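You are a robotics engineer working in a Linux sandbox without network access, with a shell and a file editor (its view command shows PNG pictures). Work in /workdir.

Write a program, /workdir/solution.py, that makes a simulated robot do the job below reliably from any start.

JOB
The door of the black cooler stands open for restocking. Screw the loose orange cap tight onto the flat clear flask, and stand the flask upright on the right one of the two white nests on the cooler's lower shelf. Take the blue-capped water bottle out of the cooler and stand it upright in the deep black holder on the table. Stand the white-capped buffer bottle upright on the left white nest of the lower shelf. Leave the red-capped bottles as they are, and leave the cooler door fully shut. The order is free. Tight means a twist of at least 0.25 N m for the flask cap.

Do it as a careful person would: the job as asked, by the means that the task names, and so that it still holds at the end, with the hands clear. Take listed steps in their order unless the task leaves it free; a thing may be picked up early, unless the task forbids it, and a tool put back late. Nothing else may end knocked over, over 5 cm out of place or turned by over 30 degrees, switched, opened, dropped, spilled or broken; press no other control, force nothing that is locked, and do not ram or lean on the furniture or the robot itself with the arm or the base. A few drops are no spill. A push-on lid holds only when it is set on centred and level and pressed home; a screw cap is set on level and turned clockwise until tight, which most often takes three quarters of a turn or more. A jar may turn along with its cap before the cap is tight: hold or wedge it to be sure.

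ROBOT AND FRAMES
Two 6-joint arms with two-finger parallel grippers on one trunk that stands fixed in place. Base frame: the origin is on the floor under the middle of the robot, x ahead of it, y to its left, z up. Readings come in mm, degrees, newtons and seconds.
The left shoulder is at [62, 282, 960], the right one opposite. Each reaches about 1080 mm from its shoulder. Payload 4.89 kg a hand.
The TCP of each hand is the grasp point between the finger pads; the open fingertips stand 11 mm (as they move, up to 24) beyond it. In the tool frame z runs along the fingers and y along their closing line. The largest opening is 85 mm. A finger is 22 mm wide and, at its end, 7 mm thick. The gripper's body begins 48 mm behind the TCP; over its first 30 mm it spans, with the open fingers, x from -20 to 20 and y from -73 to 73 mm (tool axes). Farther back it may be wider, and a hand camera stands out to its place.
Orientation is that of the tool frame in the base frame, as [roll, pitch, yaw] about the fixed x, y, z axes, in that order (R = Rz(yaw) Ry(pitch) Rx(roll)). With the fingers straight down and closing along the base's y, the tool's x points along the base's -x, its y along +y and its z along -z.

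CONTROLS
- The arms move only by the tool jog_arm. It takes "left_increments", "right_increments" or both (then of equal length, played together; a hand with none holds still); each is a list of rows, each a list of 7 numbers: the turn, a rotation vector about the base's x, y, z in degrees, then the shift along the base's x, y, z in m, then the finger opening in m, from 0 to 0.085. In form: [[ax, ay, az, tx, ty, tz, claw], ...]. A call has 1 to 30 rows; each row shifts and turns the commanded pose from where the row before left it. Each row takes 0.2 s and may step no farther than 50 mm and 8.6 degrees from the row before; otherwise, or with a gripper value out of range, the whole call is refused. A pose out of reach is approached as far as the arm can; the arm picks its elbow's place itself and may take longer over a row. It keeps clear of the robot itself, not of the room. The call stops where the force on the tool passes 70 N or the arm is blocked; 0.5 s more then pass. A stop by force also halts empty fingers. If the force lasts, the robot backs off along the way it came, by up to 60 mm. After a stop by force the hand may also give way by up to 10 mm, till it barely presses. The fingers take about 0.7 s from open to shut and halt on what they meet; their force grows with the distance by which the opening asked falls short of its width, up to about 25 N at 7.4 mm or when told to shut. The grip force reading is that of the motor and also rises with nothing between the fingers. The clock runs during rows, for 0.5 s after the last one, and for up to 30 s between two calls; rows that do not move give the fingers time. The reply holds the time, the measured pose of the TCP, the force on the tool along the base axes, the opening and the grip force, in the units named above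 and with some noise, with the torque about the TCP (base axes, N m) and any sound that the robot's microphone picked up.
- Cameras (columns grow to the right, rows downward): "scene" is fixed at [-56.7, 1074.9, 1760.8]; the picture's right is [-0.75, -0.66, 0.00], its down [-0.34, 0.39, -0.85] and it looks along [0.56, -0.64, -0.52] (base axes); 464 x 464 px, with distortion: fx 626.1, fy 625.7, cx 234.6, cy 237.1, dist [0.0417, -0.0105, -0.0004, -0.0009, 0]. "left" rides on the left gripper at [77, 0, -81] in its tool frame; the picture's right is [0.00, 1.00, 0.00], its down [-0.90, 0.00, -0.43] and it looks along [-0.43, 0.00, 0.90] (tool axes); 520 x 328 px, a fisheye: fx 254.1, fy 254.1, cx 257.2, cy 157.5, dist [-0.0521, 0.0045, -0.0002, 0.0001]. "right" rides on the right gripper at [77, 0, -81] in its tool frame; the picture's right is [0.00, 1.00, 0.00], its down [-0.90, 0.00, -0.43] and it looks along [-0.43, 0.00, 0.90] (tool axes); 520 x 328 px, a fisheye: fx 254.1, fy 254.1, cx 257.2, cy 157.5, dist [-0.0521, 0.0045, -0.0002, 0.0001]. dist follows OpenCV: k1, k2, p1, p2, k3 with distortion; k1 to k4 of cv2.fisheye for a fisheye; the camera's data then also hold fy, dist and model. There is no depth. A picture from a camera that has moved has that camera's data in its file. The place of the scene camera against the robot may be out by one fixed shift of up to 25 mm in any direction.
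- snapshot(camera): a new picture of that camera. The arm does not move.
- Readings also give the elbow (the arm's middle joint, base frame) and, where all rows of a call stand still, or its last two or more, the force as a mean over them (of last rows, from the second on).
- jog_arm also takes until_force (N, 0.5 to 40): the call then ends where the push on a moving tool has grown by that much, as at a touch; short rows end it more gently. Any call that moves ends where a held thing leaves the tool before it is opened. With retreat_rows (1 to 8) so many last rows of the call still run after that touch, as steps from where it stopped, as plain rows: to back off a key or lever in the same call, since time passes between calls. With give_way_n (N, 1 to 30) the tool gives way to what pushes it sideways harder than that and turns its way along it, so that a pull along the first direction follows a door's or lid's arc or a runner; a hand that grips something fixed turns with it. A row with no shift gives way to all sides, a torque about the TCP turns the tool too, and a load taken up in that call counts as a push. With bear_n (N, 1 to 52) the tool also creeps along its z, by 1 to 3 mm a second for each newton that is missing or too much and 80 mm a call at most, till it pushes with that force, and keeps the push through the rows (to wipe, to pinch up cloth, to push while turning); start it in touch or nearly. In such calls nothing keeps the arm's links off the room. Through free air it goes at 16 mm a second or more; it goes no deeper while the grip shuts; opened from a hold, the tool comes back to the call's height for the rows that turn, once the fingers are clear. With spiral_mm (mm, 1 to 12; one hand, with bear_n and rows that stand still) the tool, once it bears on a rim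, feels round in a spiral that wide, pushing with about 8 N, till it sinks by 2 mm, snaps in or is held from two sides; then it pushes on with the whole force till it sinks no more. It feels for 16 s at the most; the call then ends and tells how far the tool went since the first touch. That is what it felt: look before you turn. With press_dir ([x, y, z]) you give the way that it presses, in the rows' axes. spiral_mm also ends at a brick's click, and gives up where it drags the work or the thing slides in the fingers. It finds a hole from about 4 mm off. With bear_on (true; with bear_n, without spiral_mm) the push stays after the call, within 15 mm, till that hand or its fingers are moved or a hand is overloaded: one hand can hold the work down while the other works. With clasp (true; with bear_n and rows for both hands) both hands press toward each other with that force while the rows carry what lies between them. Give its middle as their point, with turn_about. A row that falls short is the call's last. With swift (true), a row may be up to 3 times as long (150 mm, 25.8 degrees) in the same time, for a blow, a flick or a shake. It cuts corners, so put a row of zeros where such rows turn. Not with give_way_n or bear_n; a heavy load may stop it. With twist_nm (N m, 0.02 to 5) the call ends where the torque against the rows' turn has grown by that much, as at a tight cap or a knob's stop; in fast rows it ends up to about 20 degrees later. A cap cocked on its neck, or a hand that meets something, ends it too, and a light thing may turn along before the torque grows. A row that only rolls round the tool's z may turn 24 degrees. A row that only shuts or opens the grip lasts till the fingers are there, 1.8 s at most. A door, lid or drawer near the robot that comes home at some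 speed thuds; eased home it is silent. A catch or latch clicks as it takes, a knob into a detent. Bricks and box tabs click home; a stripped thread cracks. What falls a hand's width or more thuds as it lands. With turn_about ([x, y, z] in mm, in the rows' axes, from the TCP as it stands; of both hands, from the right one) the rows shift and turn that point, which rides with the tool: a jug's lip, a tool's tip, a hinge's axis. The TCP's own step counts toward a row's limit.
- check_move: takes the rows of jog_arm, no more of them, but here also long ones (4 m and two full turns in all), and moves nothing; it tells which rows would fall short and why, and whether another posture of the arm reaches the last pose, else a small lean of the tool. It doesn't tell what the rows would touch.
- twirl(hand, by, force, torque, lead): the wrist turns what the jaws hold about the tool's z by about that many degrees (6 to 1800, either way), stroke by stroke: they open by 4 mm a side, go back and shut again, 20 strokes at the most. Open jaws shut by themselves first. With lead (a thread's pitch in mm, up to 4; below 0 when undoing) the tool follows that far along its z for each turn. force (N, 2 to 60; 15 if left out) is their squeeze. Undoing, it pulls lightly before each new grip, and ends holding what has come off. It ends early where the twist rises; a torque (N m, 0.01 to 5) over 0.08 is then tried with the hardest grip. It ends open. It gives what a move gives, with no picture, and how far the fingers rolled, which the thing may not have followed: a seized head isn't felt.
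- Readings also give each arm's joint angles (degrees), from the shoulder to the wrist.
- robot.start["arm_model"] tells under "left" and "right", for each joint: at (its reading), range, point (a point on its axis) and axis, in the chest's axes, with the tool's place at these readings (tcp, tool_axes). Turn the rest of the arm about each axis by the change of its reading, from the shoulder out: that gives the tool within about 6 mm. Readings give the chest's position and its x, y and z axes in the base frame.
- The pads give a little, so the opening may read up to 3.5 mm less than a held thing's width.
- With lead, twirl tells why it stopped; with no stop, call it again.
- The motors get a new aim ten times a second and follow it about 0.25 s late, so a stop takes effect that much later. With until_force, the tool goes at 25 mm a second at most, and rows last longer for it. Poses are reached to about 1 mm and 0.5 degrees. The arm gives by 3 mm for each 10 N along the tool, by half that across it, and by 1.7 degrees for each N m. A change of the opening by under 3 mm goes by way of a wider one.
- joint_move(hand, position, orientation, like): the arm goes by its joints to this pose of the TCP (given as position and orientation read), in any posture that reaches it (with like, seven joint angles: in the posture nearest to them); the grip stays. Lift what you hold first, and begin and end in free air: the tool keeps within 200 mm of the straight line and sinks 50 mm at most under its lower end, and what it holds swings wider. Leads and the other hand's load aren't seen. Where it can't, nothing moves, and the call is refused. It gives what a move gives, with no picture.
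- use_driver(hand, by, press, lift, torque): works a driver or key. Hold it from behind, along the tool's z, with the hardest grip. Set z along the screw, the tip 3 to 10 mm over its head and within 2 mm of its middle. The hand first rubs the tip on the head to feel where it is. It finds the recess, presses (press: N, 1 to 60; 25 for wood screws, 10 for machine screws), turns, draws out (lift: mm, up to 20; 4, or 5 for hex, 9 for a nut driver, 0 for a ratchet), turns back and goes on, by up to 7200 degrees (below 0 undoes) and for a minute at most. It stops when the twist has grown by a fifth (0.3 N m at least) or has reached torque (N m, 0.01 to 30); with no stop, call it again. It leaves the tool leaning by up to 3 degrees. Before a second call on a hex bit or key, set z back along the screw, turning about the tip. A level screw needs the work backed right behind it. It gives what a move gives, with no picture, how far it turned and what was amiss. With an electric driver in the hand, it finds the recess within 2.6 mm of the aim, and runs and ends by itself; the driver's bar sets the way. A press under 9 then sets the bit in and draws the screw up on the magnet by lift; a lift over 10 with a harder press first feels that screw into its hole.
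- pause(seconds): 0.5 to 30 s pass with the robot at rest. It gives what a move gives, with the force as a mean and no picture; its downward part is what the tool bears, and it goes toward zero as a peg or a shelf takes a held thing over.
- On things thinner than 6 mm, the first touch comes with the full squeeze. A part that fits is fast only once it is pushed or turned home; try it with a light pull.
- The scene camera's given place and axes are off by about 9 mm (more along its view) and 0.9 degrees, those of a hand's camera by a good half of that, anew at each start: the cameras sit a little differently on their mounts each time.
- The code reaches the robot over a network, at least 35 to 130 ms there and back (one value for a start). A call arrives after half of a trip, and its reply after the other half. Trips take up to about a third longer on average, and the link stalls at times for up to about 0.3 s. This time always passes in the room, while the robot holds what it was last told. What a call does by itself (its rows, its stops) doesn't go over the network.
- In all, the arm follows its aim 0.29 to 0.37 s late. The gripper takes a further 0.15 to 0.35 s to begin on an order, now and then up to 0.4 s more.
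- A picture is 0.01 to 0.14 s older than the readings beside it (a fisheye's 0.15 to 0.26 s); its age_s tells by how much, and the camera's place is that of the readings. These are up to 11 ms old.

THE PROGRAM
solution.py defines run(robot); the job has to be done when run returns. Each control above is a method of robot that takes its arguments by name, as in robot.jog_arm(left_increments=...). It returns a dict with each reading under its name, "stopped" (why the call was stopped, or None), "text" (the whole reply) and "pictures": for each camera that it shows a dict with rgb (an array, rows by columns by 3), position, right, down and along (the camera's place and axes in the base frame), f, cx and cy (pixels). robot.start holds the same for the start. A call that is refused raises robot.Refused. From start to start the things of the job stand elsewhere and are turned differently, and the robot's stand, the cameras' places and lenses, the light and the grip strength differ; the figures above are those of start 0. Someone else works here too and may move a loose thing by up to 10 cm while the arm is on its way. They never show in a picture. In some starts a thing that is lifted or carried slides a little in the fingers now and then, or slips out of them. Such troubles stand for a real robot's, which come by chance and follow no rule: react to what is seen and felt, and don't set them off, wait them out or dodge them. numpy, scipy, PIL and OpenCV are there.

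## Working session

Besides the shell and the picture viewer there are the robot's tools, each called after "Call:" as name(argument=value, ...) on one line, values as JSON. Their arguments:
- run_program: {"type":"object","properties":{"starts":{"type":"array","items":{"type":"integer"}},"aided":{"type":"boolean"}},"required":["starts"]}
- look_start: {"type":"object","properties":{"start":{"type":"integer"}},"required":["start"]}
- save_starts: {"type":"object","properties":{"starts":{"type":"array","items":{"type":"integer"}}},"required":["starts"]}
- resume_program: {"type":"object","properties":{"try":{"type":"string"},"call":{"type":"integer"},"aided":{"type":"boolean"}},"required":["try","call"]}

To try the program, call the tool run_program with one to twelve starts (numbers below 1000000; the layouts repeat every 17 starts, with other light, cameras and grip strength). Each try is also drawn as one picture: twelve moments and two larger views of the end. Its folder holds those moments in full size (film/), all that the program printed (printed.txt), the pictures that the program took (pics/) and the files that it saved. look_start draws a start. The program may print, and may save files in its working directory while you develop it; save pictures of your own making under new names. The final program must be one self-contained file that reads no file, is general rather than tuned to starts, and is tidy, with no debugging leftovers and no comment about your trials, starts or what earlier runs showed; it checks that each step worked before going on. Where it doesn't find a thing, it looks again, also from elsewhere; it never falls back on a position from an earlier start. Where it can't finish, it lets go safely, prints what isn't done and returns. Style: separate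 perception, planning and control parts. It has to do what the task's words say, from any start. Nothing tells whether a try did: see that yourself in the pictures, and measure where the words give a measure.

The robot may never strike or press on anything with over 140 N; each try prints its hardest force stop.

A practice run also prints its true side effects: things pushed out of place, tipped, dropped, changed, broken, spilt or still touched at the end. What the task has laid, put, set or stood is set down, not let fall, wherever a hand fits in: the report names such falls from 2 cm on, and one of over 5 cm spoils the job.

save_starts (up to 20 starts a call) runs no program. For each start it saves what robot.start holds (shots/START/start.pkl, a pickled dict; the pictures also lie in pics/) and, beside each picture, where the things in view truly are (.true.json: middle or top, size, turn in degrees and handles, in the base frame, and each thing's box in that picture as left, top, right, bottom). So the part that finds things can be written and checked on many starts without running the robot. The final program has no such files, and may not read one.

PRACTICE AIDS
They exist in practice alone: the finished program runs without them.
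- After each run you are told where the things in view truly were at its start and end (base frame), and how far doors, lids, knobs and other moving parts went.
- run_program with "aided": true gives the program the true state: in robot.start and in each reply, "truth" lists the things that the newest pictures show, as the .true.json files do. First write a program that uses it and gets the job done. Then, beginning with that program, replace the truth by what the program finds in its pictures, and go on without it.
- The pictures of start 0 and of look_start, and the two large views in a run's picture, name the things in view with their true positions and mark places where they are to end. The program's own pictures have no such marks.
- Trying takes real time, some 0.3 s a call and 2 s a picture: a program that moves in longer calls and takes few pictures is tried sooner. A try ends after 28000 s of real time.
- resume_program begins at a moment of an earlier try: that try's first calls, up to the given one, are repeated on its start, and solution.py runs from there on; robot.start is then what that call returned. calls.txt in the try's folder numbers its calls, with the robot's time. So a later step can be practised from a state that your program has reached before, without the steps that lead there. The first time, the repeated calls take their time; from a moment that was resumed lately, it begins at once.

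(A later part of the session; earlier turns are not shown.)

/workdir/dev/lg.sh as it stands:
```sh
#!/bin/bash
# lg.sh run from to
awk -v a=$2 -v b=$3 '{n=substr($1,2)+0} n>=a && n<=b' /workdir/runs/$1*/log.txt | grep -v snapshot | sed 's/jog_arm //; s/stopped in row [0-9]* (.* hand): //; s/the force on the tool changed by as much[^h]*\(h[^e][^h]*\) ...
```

Call:
run_program(starts=[106,108,112,109], aided=true)

```text
start 106: the program ran to its end; ended at 497 s after 289 calls; force stops 0; side effects: flask tipped; flask was dropped, not set down; picture: runs/046_start106/film.png
truly, at the start (base frame, mm): culture flask middle [909.0, 485.0, 878.0], turned 3.0 degrees; lower right cooler nest top [850.0, -85.0, 1015.0], turned -90.0 degrees; sterile water bottle middle [850.0, 50.0, 1103.0], turned -90.0 degrees; deep plate holder seat top [740.0, 386.0, 806.0], turned -90.0 degrees; buffer bottle middle [826.0, 648.0, 888.0], turned -179.0 degrees; cooler door middle [458.0, -156.0, 1289.0], turned to 65.0 degrees (shut 0.0, open 120.0)
truly, at the end (base frame, mm): culture flask middle [508.0, -52.0, 40.0], turned 73.0 degrees; lower right cooler nest top [850.0, -85.0, 1015.0], turned -90.0 degrees; sterile water bottle middle [850.0, 50.0, 1103.0], turned -90.0 degrees; deep plate holder seat top [740.0, 386.0, 806.0], turned -90.0 degrees; buffer bottle middle [826.0, 648.0, 888.0], turned -179.0 degrees; lower left cooler nest top [850.0, 50.0, 1015.0], turned -90.0 degrees; cooler door middle [458.0, -156.0, 1289.0], turned to 65.0 degrees (shut 0.0, open 120.0); bottle cap middle [850.0, 50.0, 1184.0], turned -90.0 degrees; bottle cap middle [950.0, 195.0, 1170.0], turned -86.0 degrees; medium bottle middle [950.0, 195.0, 1089.0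], turned -86.0 degrees; medium bottle middle [950.0, 195.0, 1409.0], turned -95.0 degrees
truly, parts that move: cooler door turns from 0 (shut) to 120 (open) degrees: 65 at the start, 65 to 65 on the way, 65 at the end
The cap is tight: it resists with 0.45 N m.
[121] SLID _lift orange cap [77.  0. -8.] -> [ 63.  -1. -26.] tilt 0 -> 13 z 954.0
[121] SLID _lift flask [ 5. -0.  3.] -> [-4. -0.  1.] tilt 0 -> 13 z 883.0
[121] TEST slipout lift flask 13
[122] SLID _lift orange cap [ 63.  -1. -26.] -> [46.  0. 11.] tilt 13 -> 0 z 951.0
[122] SLID _lift flask [-4. -0.  1.] -> [-26.   0.  22.] tilt 13 -> 0 z 878.0
Mishap: TEST slipout.
[155] TEST slipout in flask 132
[156] SLID _lower orange cap [78.  1. -9.] -> [52.  7. -5.] tilt 0 -> 7 z 1169.0
[156] SLID _lower flask [6. 0. 3.] -> [-22.   2.  -2.] tilt 0 -> 7 z 1096.0
Mishap: TEST slipout.
[157] MOVED clear_hand flask [ 813.  -78. 1096.] -> [ 806.  -87. 1095.] yaw 165.0 tilt 11 hand [ 819.  -77. 1117.]
[158] THUD clear_hand
[158] MOVED clear_hand flask [ 806.  -87. 1095.] -> [535. -64. 520.] yaw -47.0 tilt 98 hand [ 717.  -56. 1133.]
[159] THUD clear_hand
[159] MOVED clear_hand flask [535. -64. 520.] -> [508. -51.  40.] yaw 102.0 tilt 91 hand [ 666.  -44. 1132.]
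Mishap: the flask was not found.
Mishap: the flask was not found.
Mishap: the flask was not found.
Mishap: the flask was not found.
Mishap: the flask was not found.
Mishap: the flask was not found.
Mishap: the flask was not found.
Mishap: the flask was not found.
Stopped: the flask was not found. Not done: the flask on the right nest, the water bottle in the holder, the buffer bottle on the left nest, the cooler door shut.
calls 289 t 497.1 cpu 39

start 108: the program ran to its end; ended at 512 s after 288 calls; force stops 0; side effects: flask tipped; picture: runs/046_start108/film.png
truly, at the start (base frame, mm): culture flask middle [865.0, 456.0, 878.0], turned -152.0 degrees; lower right cooler nest top [800.0, -85.0, 1015.0], turned -90.0 degrees; sterile water bottle middle [802.0, 32.0, 1103.0], turned -10.0 degrees; deep plate holder seat top [690.0, 413.0, 806.0], turned -90.0 degrees; buffer bottle middle [646.0, 661.0, 888.0], turned -40.0 degrees; lower left cooler nest top [800.0, 50.0, 1015.0], turned -90.0 degrees; cooler door middle [408.0, -156.0, 1289.0], turned to 65.0 degrees (shut 0.0, open 120.0); bottle cap middle [646.0, 661.0, 969.0], turned -40.0 degrees
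truly, at the end (base frame, mm): lower right cooler nest top [800.0, -85.0, 1015.0], turned -90.0 degrees; sterile water bottle middle [802.0, 32.0, 1103.0], turned -10.0 degrees; deep plate holder seat top [690.0, 413.0, 806.0], turned -90.0 degrees; buffer bottle middle [646.0, 661.0, 888.0], turned -40.0 degrees; lower left cooler nest top [800.0, 50.0, 1015.0], turned -90.0 degrees; cooler door middle [408.0, -156.0, 1289.0], turned to 65.0 degrees (shut 0.0, open 120.0); bottle cap middle [802.0, 32.0, 1184.0], turned -10.0 degrees; bottle cap middle [900.0, 195.0, 1170.0], turned -86.0 degrees; medium bottle middle [900.0, 195.0, 1089.0], turned -86.0 degrees; medium bottle middle [900.0, 195.0, 1409.0], turned -95.0 degrees
truly, parts that move: cooler door turns from 0 (shut) to 120 (open) degrees: 65 at the start, 65 to 65 on the way, 65 at the end
The cap is tight: it resists with 0.39 N m.
[105] TEST slipout lift flask 2
Mishap: TEST slipout.
[140] TEST slipout in flask 140
[141] SLID _lower orange cap [ 78.  -0. -10.] -> [ 47.   4. -13.] tilt 0 -> 0 z 1166.0
[141] SLID _lower flask [ 6. -0.  2.] -> [-25.   4.  -1.] tilt 0 -> 0 z 1093.0
Mishap: TEST slipout.
[173] TEST slipout out flask 24
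[174] SLID _lift orange cap [79. -0. -7.] -> [ 49. -20.  12.] tilt 0 -> 15 z 1165.0
[174] SLID _lift flask [ 6. -0.  4.] -> [-21.  -1.  24.] tilt 0 -> 15 z 1094.0
Mishap: TEST slipout.
[175] MOVED clear_hand flask [ 742.  -77. 1094.] -> [ 743.  -62. 1092.] yaw 173.0 tilt 25 hand [ 722.  -74. 1118.]
[176] THUD clear_hand
[176] MOVED clear_hand flask [ 743.  -62. 1092.] -> [212. 630.  71.] yaw -16.0 tilt 113 hand [ 620.  -56. 1134.]
[177] MOVED clear_hand flask [212. 630.  71.] -> [234. 687.  19.] yaw 7.0 tilt 90 hand [ 616.  -54. 1134.]
Mishap: the flask was not found.
Mishap: the flask was not found.
Mishap: the flask was not found.
Mishap: the flask was not found.
Mishap: the flask was not found.
Mishap: the flask was not found.
Mishap: the flask was not found.
Stopped: the flask was not found. Not done: the flask on the right nest, the water bottle in the holder, the buffer bottle on the left nest, the cooler door shut.
calls 288 t 511.6 cpu 40

start 112: the program ran to its end; ended at 531 s after 288 calls; force stops 0; side effects: flask tipped; flask was dropped, not set down; picture: runs/046_start112/film.png
truly, at the start (base frame, mm): culture flask middle [871.0, 388.0, 878.0], turned 139.0 degrees; lower right cooler nest top [800.0, -135.0, 1015.0], turned -90.0 degrees; sterile water bottle middle [793.0, 18.0, 1103.0], turned 5.0 degrees; deep plate holder seat top [690.0, 366.0, 806.0], turned -90.0 degrees; buffer bottle middle [711.0, 650.0, 888.0], turned 145.0 degrees; lower left cooler nest top [800.0, 0.0, 1015.0], turned -90.0 degrees; cooler door middle [408.0, -206.0, 1289.0], turned to 65.0 degrees (shut 0.0, open 120.0)
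truly, at the end (base frame, mm): lower right cooler nest top [800.0, -135.0, 1015.0], turned -90.0 degrees; sterile water bottle middle [793.0, 18.0, 1103.0], turned 5.0 degrees; deep plate holder seat top [690.0, 366.0, 806.0], turned -90.0 degrees; buffer bottle middle [711.0, 650.0, 888.0], turned 145.0 degrees; lower left cooler nest top [800.0, 0.0, 1015.0], turned -90.0 degrees; cooler door middle [408.0, -206.0, 1289.0], turned to 65.0 degrees (shut 0.0, open 120.0); bottle cap middle [793.0, 18.0, 1184.0], turned 5.0 degrees; bottle cap middle [900.0, 145.0, 1170.0], turned -86.0 degrees; medium bottle middle [900.0, 145.0, 1089.0], turned -86.0 degrees; medium bottle middle [900.0, 145.0, 1409.0], turned -95.0 degrees
truly, parts that move: cooler door turns from 0 (shut) to 120 (open) degrees: 65 at the start, 65 to 65 on the way, 65 at the end
307. 1134.] -> [ 566.  546. 1126.] yaw 0.0 tilt 2 hand [ 597.  558. 1163.]
[185] MOVED _travel flask [ 566.  547. 1129.] -> [ 483.  306. 1136.] yaw 15.0 tilt 12 hand [ 515.  328. 1167.]
[186] MOVED _travel flask [ 483.  306. 1136.] -> [ 487.  308. 1135.] yaw 15.0 tilt 11 hand [ 518.  330. 1166.]
[188] MOVED _travel flask [ 486.  308. 1135.] -> [ 573.   56. 1121.] yaw -16.0 tilt 8 hand [ 600.   60. 1163.]
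[190] MOVED _travel flask [ 573.   57. 1121.] -> [ 589.  -70. 1123.] yaw -6.0 tilt 7 hand [ 614.  -62. 1165.]
Mishap: the flask was not found.
[193] MOVED _travel flask [ 589.  -70. 1123.] -> [ 572.   57. 1122.] yaw -16.0 tilt 8 hand [ 598.   61. 1165.]
[195] MOVED _travel flask [ 572.   57. 1122.] -> [ 484.  308. 1135.] yaw 13.0 tilt 12 hand [ 517.  326. 1166.]
[198] MOVED _travel flask [ 486.  308. 1134.] -> [ 565.  550. 1129.] yaw -1.0 tilt 3 hand [ 597.  562. 1166.]
[199] MOVED _travel flask [ 565.  550. 1129.] -> [ 564.  546. 1127.] yaw 0.0 tilt 3 hand [ 596.  559. 1164.]
[202] MOVED _travel flask [ 564.  546. 1127.] -> [ 486.  307. 1132.] yaw 15.0 tilt 12 hand [ 518.  329. 1163.]
[204] MOVED _travel flask [ 485.  307. 1132.] -> [ 569.   53. 1124.] yaw -15.0 tilt 6 hand [ 598.   58. 1166.]
[206] MOVED _travel flask [ 569.   53. 1124.] -> [ 588.  -69. 1121.] yaw -6.0 tilt 5 hand [ 615.  -59. 1164.]
Mishap: the flask was not found.
[210] MOVED _travel flask [ 587.  -71. 1122.] -> [ 570.   56. 1122.] yaw -15.0 tilt 5 hand [ 599.   61. 1165.]
[212] MOVED _travel flask [ 570.   56. 1122.] -> [ 483.  311. 1135.] yaw 13.0 tilt 13 hand [ 517.  327. 1166.]
[213] MOVED _look_from flask [ 483.  311. 1135.] -> [ 486.  307. 1134.] yaw 15.0 tilt 11 hand [ 517.  327. 1166.]
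[214] MOVED _travel flask [ 486.  307. 1134.] -> [ 560.  549. 1125.] yaw 0.0 tilt 6 hand [ 594.  561. 1164.]
[218] THUD _travel
[218] MOVED _travel flask [ 563.  548. 1127.] -> [384. 169. 180.] yaw 25.0 tilt 69 hand [ 516.  330. 1167.]
[219] MOVED _look_from flask [384. 169. 180.] -> [341. 119.  53.] yaw -144.0 tilt 116 hand [ 516.  330. 1167.]
[220] MOVED _travel flask [341. 119.  53.] -> [432. -10.  19.] yaw -124.0 tilt 90 hand [ 602.   58. 1166.]
Mishap: the flask was not found.
Mishap: the flask was not found.
Mishap: the flask was not found.
Mishap: the flask was not found.
Mishap: the flask was not found.
Stopped: the flask was not found. Not done: the flask on the right nest, the water bottle in the holder, the buffer bottle on the left nest, the cooler door shut.
calls 288 t 531.2 cpu 39

start 109: the program ran to its end; ended at 501 s after 284 calls; force stops 0; side effects: flask tipped; flask was dropped, not set down; picture: runs/046_start109/film.png
truly, at the start (base frame, mm): culture flask middle [789.0, 469.0, 878.0], turned 74.0 degrees; lower right cooler nest top [750.0, -85.0, 1015.0], turned -90.0 degrees; sterile water bottle middle [750.0, 50.0, 1103.0], turned -90.0 degrees; deep plate holder seat top [640.0, 433.0, 806.0], turned -90.0 degrees; buffer bottle middle [748.0, 719.0, 888.0], turned -101.0 degrees; lower left cooler nest top [750.0, 50.0, 1015.0], turned -90.0 degrees; cooler door middle [358.0, -156.0, 1289.0], turned to 65.0 degrees (shut 0.0, open 120.0)
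truly, at the end (base frame, mm): lower right cooler nest top [750.0, -85.0, 1015.0], turned -90.0 degrees; sterile water bottle middle [750.0, 50.0, 1103.0], turned -90.0 degrees; deep plate holder seat top [640.0, 433.0, 806.0], turned -90.0 degrees; buffer bottle middle [748.0, 719.0, 888.0], turned -101.0 degrees; lower left cooler nest top [750.0, 50.0, 1015.0], turned -90.0 degrees; cooler door middle [358.0, -156.0, 1289.0], turned to 65.0 degrees (shut 0.0, open 120.0); bottle cap middle [750.0, 50.0, 1184.0], turned -90.0 degrees; bottle cap middle [850.0, 195.0, 1170.0], turned -86.0 degrees; medium bottle middle [850.0, 195.0, 1089.0], turned -86.0 degrees; medium bottle middle [850.0, 195.0, 1409.0], turned -95.0 degrees
truly, parts that move: cooler door turns from 0 (shut) to 120 (open) degrees: 65 at the start, 65 to 65 on the way, 65 at the end
[32] BADFIND black holder [ 6.8  0.6  0.  -0.2] 0.72
The cap is tight: it resists with 0.44 N m.
[117] TEST slipout lift flask 11
[118] SLID _lift orange cap [77.  0. -9.] -> [47.  1. -4.] tilt 0 -> 0 z 951.0
[118] SLID _lift flask [ 5. -0.  3.] -> [-25.   0.   7.] tilt 0 -> 0 z 878.0
Mishap: TEST slipout.
[148] TEST slipout in flask 133
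[149] SLID _lower orange cap [78. -0. -9.] -> [51.  4. -6.] tilt 0 -> 8 z 1169.0
[149] SLID _lower flask [ 6. -0.  3.] -> [-23.   0.  -3.] tilt 0 -> 8 z 1096.0
Mishap: TEST slipout.
[165] BADFIND flask [ 13.9 -10.    2.    1.8] 0.66
[167] BADFIND flask [0.2 6.9 5.9 1.7] 0.51
[169] BADFIND flask [0.2 7.2 5.9 0.8] 0.3
[171] BADFIND flask [0.7 6.8 5.9 1.2] 0.3
[173] BADFIND flask [ 2.2  6.8  5.9 -0.1] 0.2
[175] SLID _take orange cap [78.  5. -2.] -> [78. -1. -2.] tilt 8 -> 7 z 1169.0
[178] TEST slipout out flask 36
[179] SLID _lift orange cap [78. -0. -1.] -> [ 32.  13. -43.] tilt 7 -> 20 z 1160.0
[179] SLID _lift flask [ 5. -0.  1.] -> [-32.   2. -10.] tilt 7 -> 20 z 1091.0
Mishap: TEST slipout.
[181] THUD clear_hand
[181] MOVED clear_hand flask [ 643.  -65. 1091.] -> [398.  25. 819.] yaw 147.0 tilt 117 hand [ 556.  -47. 1139.]
[182] THUD _travel
[182] MOVED _travel flask [398.  25. 819.] -> [398. 202.  20.] yaw -41.0 tilt 91 hand [ 566.   -8. 1164.]
Mishap: the flask was not found.
Mishap: the flask was not found.
Mishap: the flask was not found.
Mishap: the flask was not found.
Mishap: the flask was not found.
Mishap: the flask was not found.
Mishap: the flask was not found.
Stopped: the flask was not found. Not done: the flask on the right nest, the water bottle in the holder, the buffer bottle on the left nest, the cooler door shut.
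calls 284 t 501.2 cpu 41
```

```bash
cd /workdir/runs && for d in 0[2-4]*; do [ -f $d/log.txt ] || continue; grep -q TEST $d/log.txt && continue; if grep -q "Mishap: the .* sli" $d/printed.txt; then echo "== $d: $(grep -h 'Mishap' $d/printed.txt | tr '\n' ' ' | cut -c1-200)"; grep -n "left the tool\|SLID\|THUD" $d/log.txt | cut -c1-230 | head -7; fi; done 2>/dev/null | head -120
```

```text
== 021_start12: Mishap: the buffer bottle slipped in the fingers. 
143:[110 276s] SLID _travel orange cap [66.  0. -3.] -> [ 54.  -0. -11.] tilt 0 -> 5 z 1186.0
144:[110 276s] SLID _travel flask [-6.  0.  4.] -> [-18.   0.   3.] tilt 0 -> 5 z 1113.0
213:[155 362s] SLID _lift buffer bottle [-11.   0.   6.] -> [-71.   0.  18.] tilt 0 -> 1 z 888.0
237:[173 392s] SLID _travel buffer bottle [-13.  -0.   6.] -> [-19.   0.   6.] tilt 0 -> 3 z 1127.0
== 022_start26: Mishap: the flask slipped in the fingers. Mishap: the flask was not found. Mishap: the flask was not found. Mishap: the flask was not found. Mishap: the flask was not found. Mishap: the flask was not 
135:[104 252s] SLID _lift orange cap [68. -0. -4.] -> [ 31.   0. -34.] tilt 0 -> 24 z 979.0
136:[104 252s] SLID _lift flask [-5. -0.  3.] -> [-32.   1.   4.] tilt 0 -> 24 z 912.0
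140:[106 256s] SLID _lift orange cap [ 31.   1. -33.] -> [ 27.   0. -36.] tilt 24 -> 26 z 1194.0
141:[107 260s] jog_arm _travel {} l [658.2, 33.7, 1141.8] w 0.0 F [-0.2, 1.2, 0.3] T [-0.03, 0.02, -0.11] q6 2.3 stopped in row 19 (left hand): the held thing left the tool; the commanded pose is now the heard: thud, thud, thud
142:[107 260s] STOP _travel stopped in row 19 (left hand): the held thing left the tool; the commanded pose is now the measured one
143:[107 260s] THUD _travel
== 022_start27: Mishap: the flask slid too far in the fingers. Mishap: the flask slipped in the fingers. Mishap: the buffer bottle slipped in the fingers. 
133:[104 241s] SLID _lift orange cap [65.  0. -4.] -> [ 38.   1. -24.] tilt 0 -> 16 z 986.0
134:[104 241s] SLID _lift flask [-7.  0.  4.] -> [-30.  -0.   5.] tilt 0 -> 16 z 915.0
156:[119 267s] SLID _lift orange cap [66.  1. -5.] -> [  6.   1. -15.] tilt 0 -> 17 z 953.0
157:[119 267s] SLID _lift flask [-7.  0.  2.] -> [-61.  -0.  14.] tilt 0 -> 17 z 883.0
180:[135 292s] SLID _lift orange cap [66. -0. -5.] -> [ 59.   0. -10.] tilt 0 -> 3 z 1224.0
181:[135 292s] SLID _lift flask [-7. -0.  3.] -> [-13.  -0.   1.] tilt 0 -> 3 z 1151.0
183:[136 298s] SLID _travel orange cap [ 59.   0. -10.] -> [ 53.  -1. -11.] tilt 3 -> 3 z 1185.0
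== 028_start21: Mishap: the flask slid too far in the fingers. 
147:[115 256s] SLID _lift orange cap [78.  0. -8.] -> [ 41.   1. -42.] tilt 0 -> 26 z 980.0
148:[115 256s] SLID _lift flask [6. 0. 3.] -> [-20.   0.  -0.] tilt 0 -> 26 z 914.0
248:[186 383s] SLID _lift buffer bottle [-8.  0.  5.] -> [-16.  -0.   5.] tilt 0 -> 2 z 1152.0
== 028_start26: Mishap: the water bottle slipped in the fingers. 
169:[128 299s] jog_arm _lift {} l [696.9, -0.2, 1141.5] w 0.1 F [2.0, 0.1, -1.2] T [0.01, -0.08, -0.02] q6 3.2 stopped in row 8 (left hand): the held thing left the tool; the commanded pose is now the 
170:[128 299s] STOP _lift stopped in row 8 (left hand): the held thing left the tool; the commanded pose is now the measured one
== 029_start30: Mishap: the orange cap slipped in the fingers. Mishap: there is no clear way to pick up the cap. Mishap: there is no clear way to pick up the cap. Mishap: there is no clear way to pick up the cap. Mis
37:[27 57s] jog_arm _lift {} l [851.1, 500.3, 1027.4] w 0.1 F [0.3, 0.6, -0.6] T [0.0, 0.0, -0.05] q6 -65.1 stopped in row 7 (left hand): the held thing left the tool; the commanded pose is now the  heard: thud
38:[27 57s] STOP _lift stopped in row 7 (left hand): the held thing left the tool; the commanded pose is now the measured one
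39:[27 57s] THUD _lift
== 029_start32: Mishap: the flask slid too far in the fingers. 
138:[109 257s] SLID _lift orange cap [79. -0. -6.] -> [ 47.   0. -37.] tilt 1 -> 22 z 984.0
139:[109 257s] SLID _lift flask [ 7. -1.  6.] -> [-16.   0.   0.] tilt 1 -> 22 z 916.0
170:[130 302s] SLID _set_down orange cap [78.  0. -6.] -> [72.  0. -7.] tilt 0 -> 1 z 1191.0
171:[130 302s] SLID _set_down flask [5. 0. 6.] -> [ 0. -0.  5.] tilt 0 -> 1 z 1118.0
== 029_start33: Mishap: the orange cap slipped in the fingers. Mishap: there is no clear way to pick up the cap. Mishap: there is no clear way to pick up the cap. Mishap: there is no clear way to pick up the cap. Mis
34:[24 48s] jog_arm _seat_cap {} l [877.8, 328.9, 1031.2] w 0.0 F [0.2, 0.6, 0.8] T [0.03, -0.04, -0.04] q6 16.0 stopped in row 8 (left hand): the held thing left the tool; the commanded pose is now the  heard: thud
35:[24 48s] STOP _seat_cap stopped in row 8 (left hand): the held thing left the tool; the commanded pose is now the measured one
36:[24 48s] THUD _seat_cap
== 029_start37: Mishap: the orange cap slipped in the fingers. 
34:[24 49s] jog_arm _seat_cap {} l [845.6, 416.4, 1029.9] w 0.0 F [0.7, 1.1, 0.5] T [0.03, -0.01, 0.01] q6 15.1 stopped in row 5 (left hand): the held thing left the tool; the commanded pose is now the  heard: thud
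35:[24 49s] STOP _seat_cap stopped in row 5 (left hand): the held thing left the tool; the commanded pose is now the measured one
36:[24 49s] THUD _seat_cap
== 030_start30: Mishap: the buffer bottle slipped in the fingers. Mishap: the buffer bottle slipped in the fingers. 
244:[187 407s] SLID _lift buffer bottle [-9. -1.  5.] -> [-68.  -1.  14.] tilt 0 -> 2 z 889.0
== 032_start30: Mishap: the orange cap slipped in the fingers. Mishap: the orange cap slipped in the fingers. Mishap: there is no clear way to pick up the cap. Mishap: there is no clear way to pick up the cap. Mishap
35:[25 125s] jog_arm _lift {} l [846.8, 495.4, 1031.3] w 0.0 F [0.1, 0.4, 0.7] T [-0.02, 0.01, 0.0] q6 -65.4 stopped in row 7 (left hand): the held thing left the tool; the commanded pose is now the  heard: thud
36:[25 125s] STOP _lift stopped in row 7 (left hand): the held thing left the tool; the commanded pose is now the measured one
37:[25 125s] THUD _lift
91:[65 210s] jog_arm _seat_cap {} l [816.3, 384.0, 1041.3] w 0.0 F [-3.0, -1.0, 2.3] T [0.13, -0.16, 0.0] q6 -5.0 stopped in row 9 (left hand): the held thing left the tool; the commanded pose is now the  heard: thud
92:[65 210s] STOP _seat_cap stopped in row 9 (left hand): the held thing left the tool; the commanded pose is now the measured one
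93:[65 210s] THUD _seat_cap
== 034_start15: Mishap: TEST drop. Mishap: the orange cap slipped in the fingers. Mishap: TEST drop. Mishap: TEST drop. 
34:[24 51s] THUD _seat_cap
61:[39 86s] jog_arm _travel {} l [840.4, 507.5, 1033.4] w 0.0 F [-0.7, 0.3, 0.1] T [-0.01, -0.01, 0.01] q6 61.7 stopped in row 16 (left hand): the held thing left the tool; the commanded pose is now the heard: thud
62:[39 86s] STOP _travel stopped in row 16 (left hand): the held thing left the tool; the commanded pose is now the measured one
63:[39 86s] THUD _travel
104:[65 154s] SLID _right_cap orange cap [-4. -7. 21.] -> [-5. -0. 21.] tilt 90 -> 90 z 815.0
190:[126 290s] THUD _seat_cap
== 035_start42: Mishap: the buffer bottle slipped in the fingers. 
147:[108 258s] SLID _lift orange cap [ 77.   0. -10.] -> [ 70.   0. -11.] tilt 0 -> 0 z 1236.0
148:[108 258s] SLID _lift flask [5. 0. 1.] -> [-2. -0.  0.] tilt 0 -> 0 z 1163.0
150:[109 263s] SLID _travel orange cap [ 70.   0. -11.] -> [70.  0. -6.] tilt 0 -> 4 z 1188.0
243:[173 371s] SLID _lift buffer bottle [-10.   0.   5.] -> [-15.   0.   4.] tilt 0 -> 2 z 1149.0
== 035_start43: Mishap: the water bottle slipped in the fingers. 
35:[25 53s] SLID _seat_cap orange cap [ 1.  0. 15.] -> [ 1. -1. 26.] tilt 0 -> 0 z 1005.0
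169:[130 286s] jog_arm _lift {} l [694.4, 0.2, 1142.4] w 0.1 F [0.9, 1.0, -0.6] T [-0.02, -0.03, 0.0] q6 3.2 stopped in row 8 (left hand): the held thing left the tool; the commanded pose is now the 
170:[130 286s] STOP _lift stopped in row 8 (left hand): the held thing left the tool; the commanded pose is now the measured one
== 035_start44: Mishap: the water bottle slid too far in the fingers. 
184:[140 308s] SLID _lift water bottle [-10.   0.   3.] -> [-15.   0.   4.] tilt 0 -> 2 z 1129.0
186:[141 310s] SLID _travel water bottle [-15.   0.   4.] -> [-20.  -0.   4.] tilt 2 -> 3 z 1145.0
193:[145 318s] SLID _travel water bottle [-20.   0.   4.] -> [-29.   0.   5.] tilt 3 -> 2 z 1138.0
200:[149 323s] SLID _travel water bottle [-29.   0.   5.] -> [-34.  -1.   6.] tilt 2 -> 2 z 1129.0
236:[176 382s] SLID _travel water bottle [-11.  -0.   3.] -> [-17.   0.   4.] tilt 0 -> 3 z 1150.0
244:[181 394s] SLID _lower water bottle [-17.   0.   3.] -> [-21.   0.   5.] tilt 0 -> 2 z 951.0
== 035_start46: Mishap: the flask slid too far in the fingers. 
138:[104 253s] SLID _lift orange cap [ 77.   0. -10.] -> [ 42.  -2. -37.] tilt 0 -> 21 z 980.0
139:[104 253s] SLID _lift flask [ 5. -0.  1.] -> [-21.  -0.  -1.] tilt 0 -> 21 z 912.0
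206:[149 335s] SLID _travel water bottle [-9.  0.  3.] -> [-13.   0.   3.] tilt 0 -> 1 z 1151.0
239:[172 381s] SLID _travel buffer bottle [-9.  0.  5.] -> [-16.  -0.   4.] tilt 0 -> 1 z 1125.0
== 036_start0: Mishap: the flask slipped in the fingers. 
41:[27 73s] jog_arm _lower {'until_force': 6} l [829.8, 396.6, 1161.1] w 0.0 F [-0.1, 0.2, -0.2] T [0.04, -0.05, 0.02] q6 -8.4 stopped in row 24 (left hand): the held thing left the tool; the commanded pose is now the heard: thud
42:[27 73s] STOP _lower stopped in row 24 (left hand): the held thing left the tool; the commanded pose is now the measured one
43:[27 73s] THUD _lower
65:[40 97s] SLID _lift orange cap [-1. -0. 19.] -> [-0.  0. 27.] tilt 0 -> 0 z 1003.0
== 036_start12: Mishap: the flask slipped in the fingers. Mishap: the flask was not found. Mishap: the flask was not found. Mishap: the flask was not found. Mishap: the flask was not found. Mishap: the flask was not 
50:[31 94s] jog_arm _lower {'until_force': 3} l [854.5, 393.6, 1051.9] w 0.0 F [-0.9, -0.3, 0.6] T [-0.01, -0.01, -0.01] q6 155.9 stopped in row 8 (left hand): the held thing left the tool; the commanded pose is now the  heard: th
51:[31 94s] STOP _lower stopped in row 8 (left hand): the held thing left the tool; the commanded pose is now the measured one
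52:[31 94s] THUD _lower
== 038_start1: Mishap: there is no clear way to pick up the water bottle. Mishap: the buffer bottle could not be set down. Mishap: the buffer bottle slid too far in the fingers. Mishap: the buffer bottle slid too fa
281:[196 535s] SLID _lower buffer bottle [-7. -0.  3.] -> [-6.  0. -1.] tilt 4 -> 17 z 1135.0
332:[227 651s] SLID _lower buffer bottle [-9. -0.  7.] -> [-8.  0.  3.] tilt 0 -> 18 z 1134.0
439:[294 894s] SLID _lower buffer bottle [-9.  0.  6.] -> [-7.  0.  1.] tilt 0 -> 15 z 1136.0
559:[368 1144s] SLID _lower buffer bottle [-10.   0.   6.] -> [-10.  -0.   2.] tilt 0 -> 14 z 1135.0
== 041_start63: Mishap: the water bottle slid too far in the fingers. 
163:[123 276s] SLID _lift orange cap [ 76.   0. -19.] -> [ 68.   0. -20.] tilt 0 -> 1 z 1235.0
164:[123 276s] SLID _lift flask [ 6. -0.  2.] -> [-1.  0.  3.] tilt 0 -> 1 z 1162.0
166:[124 281s] SLID _travel orange cap [ 68.   0. -20.] -> [69.  0. -9.] tilt 1 -> 3 z 1187.0
== 042_start1: Mishap: the left arm was stopped (stopped in row 8 (left hand): the force on the tool passed its limit at 79 N (the readings are from after the stop); the commanded pose is now the measured one). Mish
163:[116 304s] SLID _travel water bottle [-10.  -0.   3.] -> [-15.   1. -10.] tilt 0 -> 0 z 1139.0
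189:[129 384s] SLID _look_at_load water bottle [-15.   1. -11.] -> [-19.  11. -17.] tilt 0 -> 1 z 1145.0
193:[130 398s] SLID _travel water bottle [-19.  11. -17.] -> [-15.   0. -11.] tilt 1 -> 1 z 1146.0
198:[132 411s] THUD _travel
```

```bash
cd /workdir && dev/lg.sh 046_start106 152 160; echo; dev/lg.sh 046_start112 138 152
```

```text
[152 319s] _travel l [666.8, -47.2, 1119.3] w 38.6 F [0.5, 0.7, -0.2] T [0.03, -0.03, -0.02] 
[153 320s] _travel l [670.0, -45.6, 1117.1] w 38.6 F [0.1, -1.1, -0.2] T [0.0, 0.0, 0.04] 
[154 320s]     in_hand flask change [0. 0. 0.] tilt 0.1 err [ 0.2 -0.8 -0.7] true tilt 0 yaw err 0.3
[154 320s]    find water bottle True q 0.85 guesses 1 err [2.4 1.1 0.  0. ]
[155 324s] _lower l [799.5, -72.9, 1116.7] w 38.6 F [-0.5, 0.7, -0.9] T [0.05, 0.0, 0.0] 
[155 324s] TEST slipout in flask 132
[156 327s] _lower l [819.0, -76.9, 1117.0] w 46.8 F [0.5, -0.5, 0.2] T [0.01, 0.0, 0.02] 
[156 327s] SLID _lower orange cap [78.  1. -9.] -> [52.  7. -5.] tilt 0 -> 7 z 1169.0
[156 327s] SLID _lower flask [6. 0. 3.] -> [-22.   2.  -2.] tilt 0 -> 7 z 1096.0
[157 329s] clear_hand l [819.0, -76.9, 1117.0] w 85.1 F [-0.5, 1.1, -0.1] T [-0.01, -0.01, 0.0] 
[157 329s] MOVED clear_hand flask [ 813.  -78. 1096.] -> [ 806.  -87. 1095.] yaw 165.0 tilt 11 hand [ 819.  -77. 1117.]
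[158 331s] clear_hand l [716.6, -56.4, 1132.7] w 85.1 F [-0.8, -0.6, 0.0] T [0.0, -0.05, 0.04]  heard: thud, thud
[158 331s] THUD clear_hand
[158 331s] MOVED clear_hand flask [ 806.  -87. 1095.] -> [535. -64. 520.] yaw -47.0 tilt 98 hand [ 717.  -56. 1133.]
[159 332s] clear_hand l [666.5, -43.7, 1132.3] w 85.1 F [1.3, 0.1, -0.5] T [0.03, -0.03, -0.02]  heard: thud, thud, thud
[159 332s] THUD clear_hand
[159 332s] MOVED clear_hand flask [535. -64. 520.] -> [508. -51.  40.] yaw 102.0 tilt 91 hand [ 666.  -44. 1132.]
[160 334s] _travel l [666.6, -11.1, 1166.3] w 85.1 F [0.1, 0.4, 0.0] T [0.03, -0.01, 0.0] 

[138 311s]     in_hand flask change [-5.6 -0.   3.7] tilt 3.0 err [0.2 0.2 0.3] true tilt 1 yaw err -0.2
[138 311s]    find water bottle True q 0.99 guesses 1 err [-5.6 -1.9  0.  -0. ]
[139 314s] _travel l [617.8, -96.7, 1123.0] w 38.4 F [0.1, -0.9, -0.7] T [0.0, -0.04, 0.03] 
[140 314s]     in_hand flask change [0. 0. 0.] tilt 3.0 err [ 0.3 -0.2 -0.3] true tilt 1 yaw err -0.3
[140 314s]    find water bottle True q 0.99 guesses 1 err [-4.8 -1.8  0.  -0. ]
[141 319s] _lower l [751.7, -124.4, 1122.1] w 38.4 F [0.2, -0.1, -0.6] T [0.0, 0.03, 0.01] 
[141 319s] TEST slipout in flask 139
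[142 321s] _lower l [771.7, -128.9, 1123.2] w 46.4 F [0.1, -0.2, -0.2] T [0.01, -0.01, -0.02] 
[142 321s] SLID _lower orange cap [72. -0. -9.] -> [ 41.   5. -17.] tilt 1 -> 0 z 1166.0
[142 321s] SLID _lower flask [ 1. -0.  4.] -> [-31.   5.  -5.] tilt 1 -> 0 z 1093.0
[143 323s] clear_hand l [771.7, -129.0, 1123.3] w 85.4 F [-0.6, 0.0, 0.7] T [-0.01, 0.05, -0.01] 
[144 326s] clear_hand l [670.1, -108.0, 1140.1] w 85.4 F [-0.1, -0.8, -0.4] T [0.0, -0.01, 0.03] 
[145 327s] clear_hand l [616.4, -96.9, 1140.1] w 85.4 F [-0.6, -0.2, -0.4] T [0.03, 0.01, 0.03] 
[146 329s] _travel l [612.4, -59.2, 1165.4] w 85.4 F [-0.4, -0.9, 1.1] T [-0.01, -0.01, 0.0] 
[147 329s]    find water bottle True q 0.99 guesses 1 err [-2.3 -0.6  0.  -0. ]
[148 331s] _travel l [599.1, 58.7, 1164.4] w 85.4 F [0.7, -0.1, 0.8] T [0.0, 0.02, 0.02] 
[149 331s]    find water bottle True q 0.99 guesses 1 err [-0.7 -0.4  0.  -0. ]
[150 335s] _travel l [517.8, 327.7, 1166.4] w 85.4 F [0.1, 0.1, -0.1] T [-0.02, -0.03, -0.01] 
[151 335s]    find buffer bottle True q 0.84 guesses 1 err [-0.9 -1.5  0.   0. ]
[151 335s]    find black holder True q 0.78 guesses 1 err [-0.7  0.2  0.   0.2]
[152 338s] _travel l [594.6, 561.7, 1163.6] w 85.4 F [-0.6, 0.1, -0.2] T [0.0, -0.01, 0.01] 
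```

```bash
cd /workdir; ls; wc -l src/*.py; cat build.sh; ls runs | tail -20
```

```text
build.sh
dev
pics
runs
shots
solution.py
src
src_020
src_029
src_034
src_038
src_044
start0
summ.py
  132 src/p0_head.py
  605 src/p1_perception.py
  574 src/p2_planning.py
  139 src/p3_control.py
  471 src/p4_job.py
 1921 total
#!/bin/bash
# usage: build.sh [dev]
cd /workdir
python3 - "$1" "${2:-{\}}" <<'P'
import sys
parts=[open(f'src/{n}.py').read().strip('\n') for n in ('p0_head','p1_perception','p2_planning','p3_control','p4_job')]
if sys.argv[1]=='dev': parts.append(open('dev/trace.py').read().replace('TEST = {}','TEST = '+sys.argv[2]).strip('\n'))
open('solution.py','w').write('\n\n\n'.join(parts)+'\n')
P
python3 -c "import ast;ast.parse(open('/workdir/solution.py').read())" && wc -l solution.py
044_start101
044_start102
044_start103
044_start104
044_start105
045_start106
045_start107
045_start108
045_start109
045_start110
045_start111
045_start112
045_start113
045_start114
045_start115
045_start116
046_start106
046_start108
046_start109
046_start112
```

```bash
cd /workdir; cat src/p0_head.py; cat src/p3_control.py
```

```text
"""Cap the flask, restock the cooler and shut its door.

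Parts: geometry, perception (edge models fitted to hand-camera pictures), planning
(kinematics and clearance), control (checked moves) and the job itself.
Lengths are in mm and angles in degrees, in the robot's base frame unless noted.
"""
from collections import namedtuple
from contextlib import contextmanager, suppress
from copy import copy
from functools import cached_property, partial

import cv2
import numpy as np
from scipy.spatial.transform import Rotation

# ======================================================================================
# Geometry
# ======================================================================================

EX, EY, EZ = np.eye(3)

TABLE_Z = 800.0
SHELF_Z, NEST_Z = 1001.0, 1015.0
HOLDER_FLOOR = 6.0
CAP_HEIGHT = 17.0
NECK_WIDTHS = (11.0, 24.4)  # the neck is oval
FLASK_HEIGHT, BOTTLE_HEIGHT = 156.0, 179.0
BALANCE_HEIGHT = 60.0  # the flask and the bottles swivel about a point this high

# The bench frame rides with the furniture; it equals the base frame when the robot
# stands at its nominal place.
TABLE_EDGE = 588.0
LEFT_NEST = np.array([800.0, 0.0, NEST_Z])
RIGHT_NEST = np.array([800.0, -135.0, NEST_Z])
DOOR_HINGE = np.array([666.0, -341.0, 0.0])


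class Unfinished(Exception):
    """A step cannot be completed."""


def turn(axis, angle):
    """Rotation matrix about a unit axis."""
    x, y, z = axis
    cross = np.array([[0, -z, y], [z, 0, -x], [-y, x, 0]])
    angle = np.radians(angle)
    return np.eye(3) + np.sin(angle) * cross + (1 - np.cos(angle)) * cross @ cross


def heading(vector):
    return np.degrees(np.arctan2(vector[1], vector[0]))


def wrap(angle, period=360.0):
    return (angle + period / 2) % period - period / 2


def unit(vectors):
    return vectors / (np.linalg.norm(vectors, axis=-1, keepdims=True) + 1e-12)


def rotation_between(start, end):
    """Rotation vector, in degrees, that takes one orientation to another."""
    return Rotation.from_matrix(end @ start.T).as_rotvec(degrees=True)


def pointing(azimuth, pitch, roll=0.0):
    """Tool axes with the fingers along an azimuth, pitched down; roll 0 has the camera on top."""
    level = np.array([[0.0, 0, 1], [0, -1, 0], [1, 0, 0]])
    return turn(EZ, azimuth) @ turn(EY, pitch) @ level @ turn(EZ, roll)


def downward(yaw):
    """Tool axes with the fingers straight down; the camera faces along the yaw."""
    return pointing(yaw, 90, 180)


class Pose:
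    """A position with axes (the columns of a rotation matrix)."""

    def __init__(self, position, axes=np.eye(3)):
        self.position = np.array(position, float)
        self.axes = np.array(axes, float)

    def __matmul__(self, other):
        return Pose(self.outward(other.position), self.axes @ other.axes)

    def inverse(self):
        return Pose(-self.position @ self.axes, self.axes.T)

    def outward(self, points):
        return np.asarray(points) @ self.axes.T + self.position

    def inward(self, points):
        return (np.asarray(points) - self.position) @ self.axes

    def shifted(self, shift):
        return Pose(self.position + shift, self.axes)

    def turned(self, axis, angle, pivot):
        rotation = turn(axis, angle)
        return Pose(pivot + rotation @ (self.position - pivot), rotation @ self.axes)

    def at_height(self, z):
        return Pose((*self.position[:2], z), self.axes)

    def distance(self, other):
        return np.linalg.norm(self.position - other.position)

    @property
    def yaw(self):
        return heading(self.axes[:, 0])

    @property
    def pitch(self):
        """How far the z axis dips below the level."""
        return -np.degrees(np.arcsin(np.clip(self.axes[2, 2], -1, 1)))


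def upright(position, yaw=0.0):
    return Pose(position, turn(EZ, yaw))


def is_downward(pose):
    return pose.pitch > 44


def fingertip_reach(opening):
    """How far the fingertips stand beyond the TCP."""
    return 24.0 - 13.0 * (max(opening, 0.0) / 85.0) ** 3


# ======================================================================================
# Control
# ======================================================================================

STILL = (np.zeros(3), np.zeros(3))
BRISK_STEP, GENTLE_STEP = 49.0, 12.0  # mm for each row


class Slipped(Unfinished):
    """The held thing has left the fingers, or sits in them so badly that it must be taken anew."""


class Knocked(Unfinished):
    """The arm has run into something."""


class Link:
    """The connection to the robot, with its latest readings."""

    def __init__(self, robot):
        self.robot, self.readings = robot, dict(robot.start)

    def call(self, control, **arguments):
        try:
            reply = getattr(self.robot, control)(**arguments)
        except self.robot.Refused as refusal:
            raise Unfinished(f"{control} was refused: {refusal}") from refusal
        self.readings.update(reply)
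        return reply


class Arm:
    """One arm; every move is checked for its arrival and for its load."""

    def __init__(self, link, hand):
        self.link, self.hand = link, hand
        self.mount = Mount()
        self.asked_opening = min(self.opening, OPEN)
        self.load = None

    def _reading(self, name):
        return np.array(self.link.readings[f"{self.hand}_{name}"], float)

    @property
    def pose(self):
        axes = Rotation.from_euler("xyz", self._reading("orientation"), degrees=True).as_matrix()
        return Pose(self._reading("position"), axes)

    @property
    def joints(self):
        return self._reading("joint angles")

    @property
    def opening(self):
        return float(self._reading("width"))

    @property
    def flipped(self):
        return self.joints[5] < 0

    @property
    def twist(self):
        """The torque that resists a clockwise turn, in N m."""
        return self._reading("ft_torque")[2]

    def _jog(self, rows, **guards):
        """Plays rows of (rotation, shift); tells whether a guard ended them."""
        increments = [[*map(float, rotation), *map(float, np.divide(shift, 1000)), self.asked_opening / 1000]
                      for rotation, shift in rows]
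        stopped = self.link.call("jog_arm", **{f"{self.hand}_increments": increments}, **guards)["stopped"] or ""
        if self.load and ("left the tool" in stopped or abs(self.opening - self.load.width) > 3.5):
            name = self.load.thing.name
            self.load = self.load._replace(width=self.opening) if self.opening > 8 else None
            raise Slipped(f"the {name} slipped in the fingers")
        if stopped and not (guards and "asked" in stopped):
            raise Knocked(f"the {self.hand} arm was stopped ({stopped})")
        return bool(stopped)

    def _follow(self, poses, step, swing, settle, **guards):
        path = straight_path([self.pose, *poses], step, swing)
        rows = [(rotation_between(a.axes, b.axes), b.position - a.position) for a, b in zip(path, path[1:])]
        rows += [STILL] * settle
        return any(self._jog(rows[start:start + 30], **guards) for start in range(0, len(rows), 30))

    def _is_at(self, pose, distance, angle):
        here = self.pose
        return here.distance(pose) < distance and np.linalg.norm(rotation_between(here.axes, pose.axes)) < angle

    def move(self, *poses, step=40.0, swing=8.0):
        """Goes along straight lines through the poses."""
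        if not all(self._is_at(pose, 2, 1) for pose in poses):
            self._follow(poses, step, swing, settle=2)
        if not self._is_at(poses[-1], 3, 2) and self._is_at(poses[-1], 15, 8):
            self._follow(poses[-1:], step, swing, settle=2)
        if not self._is_at(poses[-1], 6, 4):
            raise Unfinished(f"the {self.hand} arm fell short of its aim")

    def swing(self, *targets, step=BRISK_STEP):
        """Goes along straight lines in joint space through poses or joint angles."""
        joint_sets = [solve_arm(self.hand, t, self.flipped) if isinstance(t, Pose) else t for t in targets]
        if any(joints is None for joints in joint_sets):
            raise Unfinished(f"a pose is out of the {self.hand} arm's reach")
        self.move(*joint_path(self.hand, [self.joints, *joint_sets]), step=step, swing=8.5)

    def repose(self, joints):
        """Goes to joint angles in any posture."""
        pose = arm_frames(self.hand, joints)[0]
        orientation = Rotation.from_matrix(pose.axes).as_euler("xyz", degrees=True)
        self.link.call("joint_move", hand=self.hand, position=pose.position.tolist(),
                       orientation=orientation.tolist(), like=[float(angle) for angle in joints])
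        if np.abs(self.joints - joints).max() > 6:
            raise Unfinished(f"the {self.hand} arm did not take the posture asked")

    def touch(self, *poses, force, step=3.0):
        """Creeps through the poses; tells whether it met something."""
        met = self._follow(poses, step, 3.0, settle=0, until_force=force)
        if not met and not self._is_at(poses[-1], 2.5, 2):
            met = self._follow(poses[-1:], step, 3.0, settle=2, until_force=force)
        return met

    def screw(self, angle, rate, **guards):
        """Turns clockwise about the vertical; tells whether a guard ended the turn."""
        rows = [(-rate * EZ, np.zeros(3))] * round(angle / rate)
        return self._jog(rows + [STILL] * 2, **guards)

    def grip(self, opening):
        """Opens or shuts the fingers and returns the width between them."""
        if opening > 0:
            self.load = None
        if opening != self.asked_opening:
            self.asked_opening = opening
            self._jog([STILL] * 3)
        return self.opening

    def look(self):
        picture = self.link.call("snapshot", camera=self.hand)["pictures"][self.hand]
        return View(picture, self.pose, self.opening, self.mount)
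```

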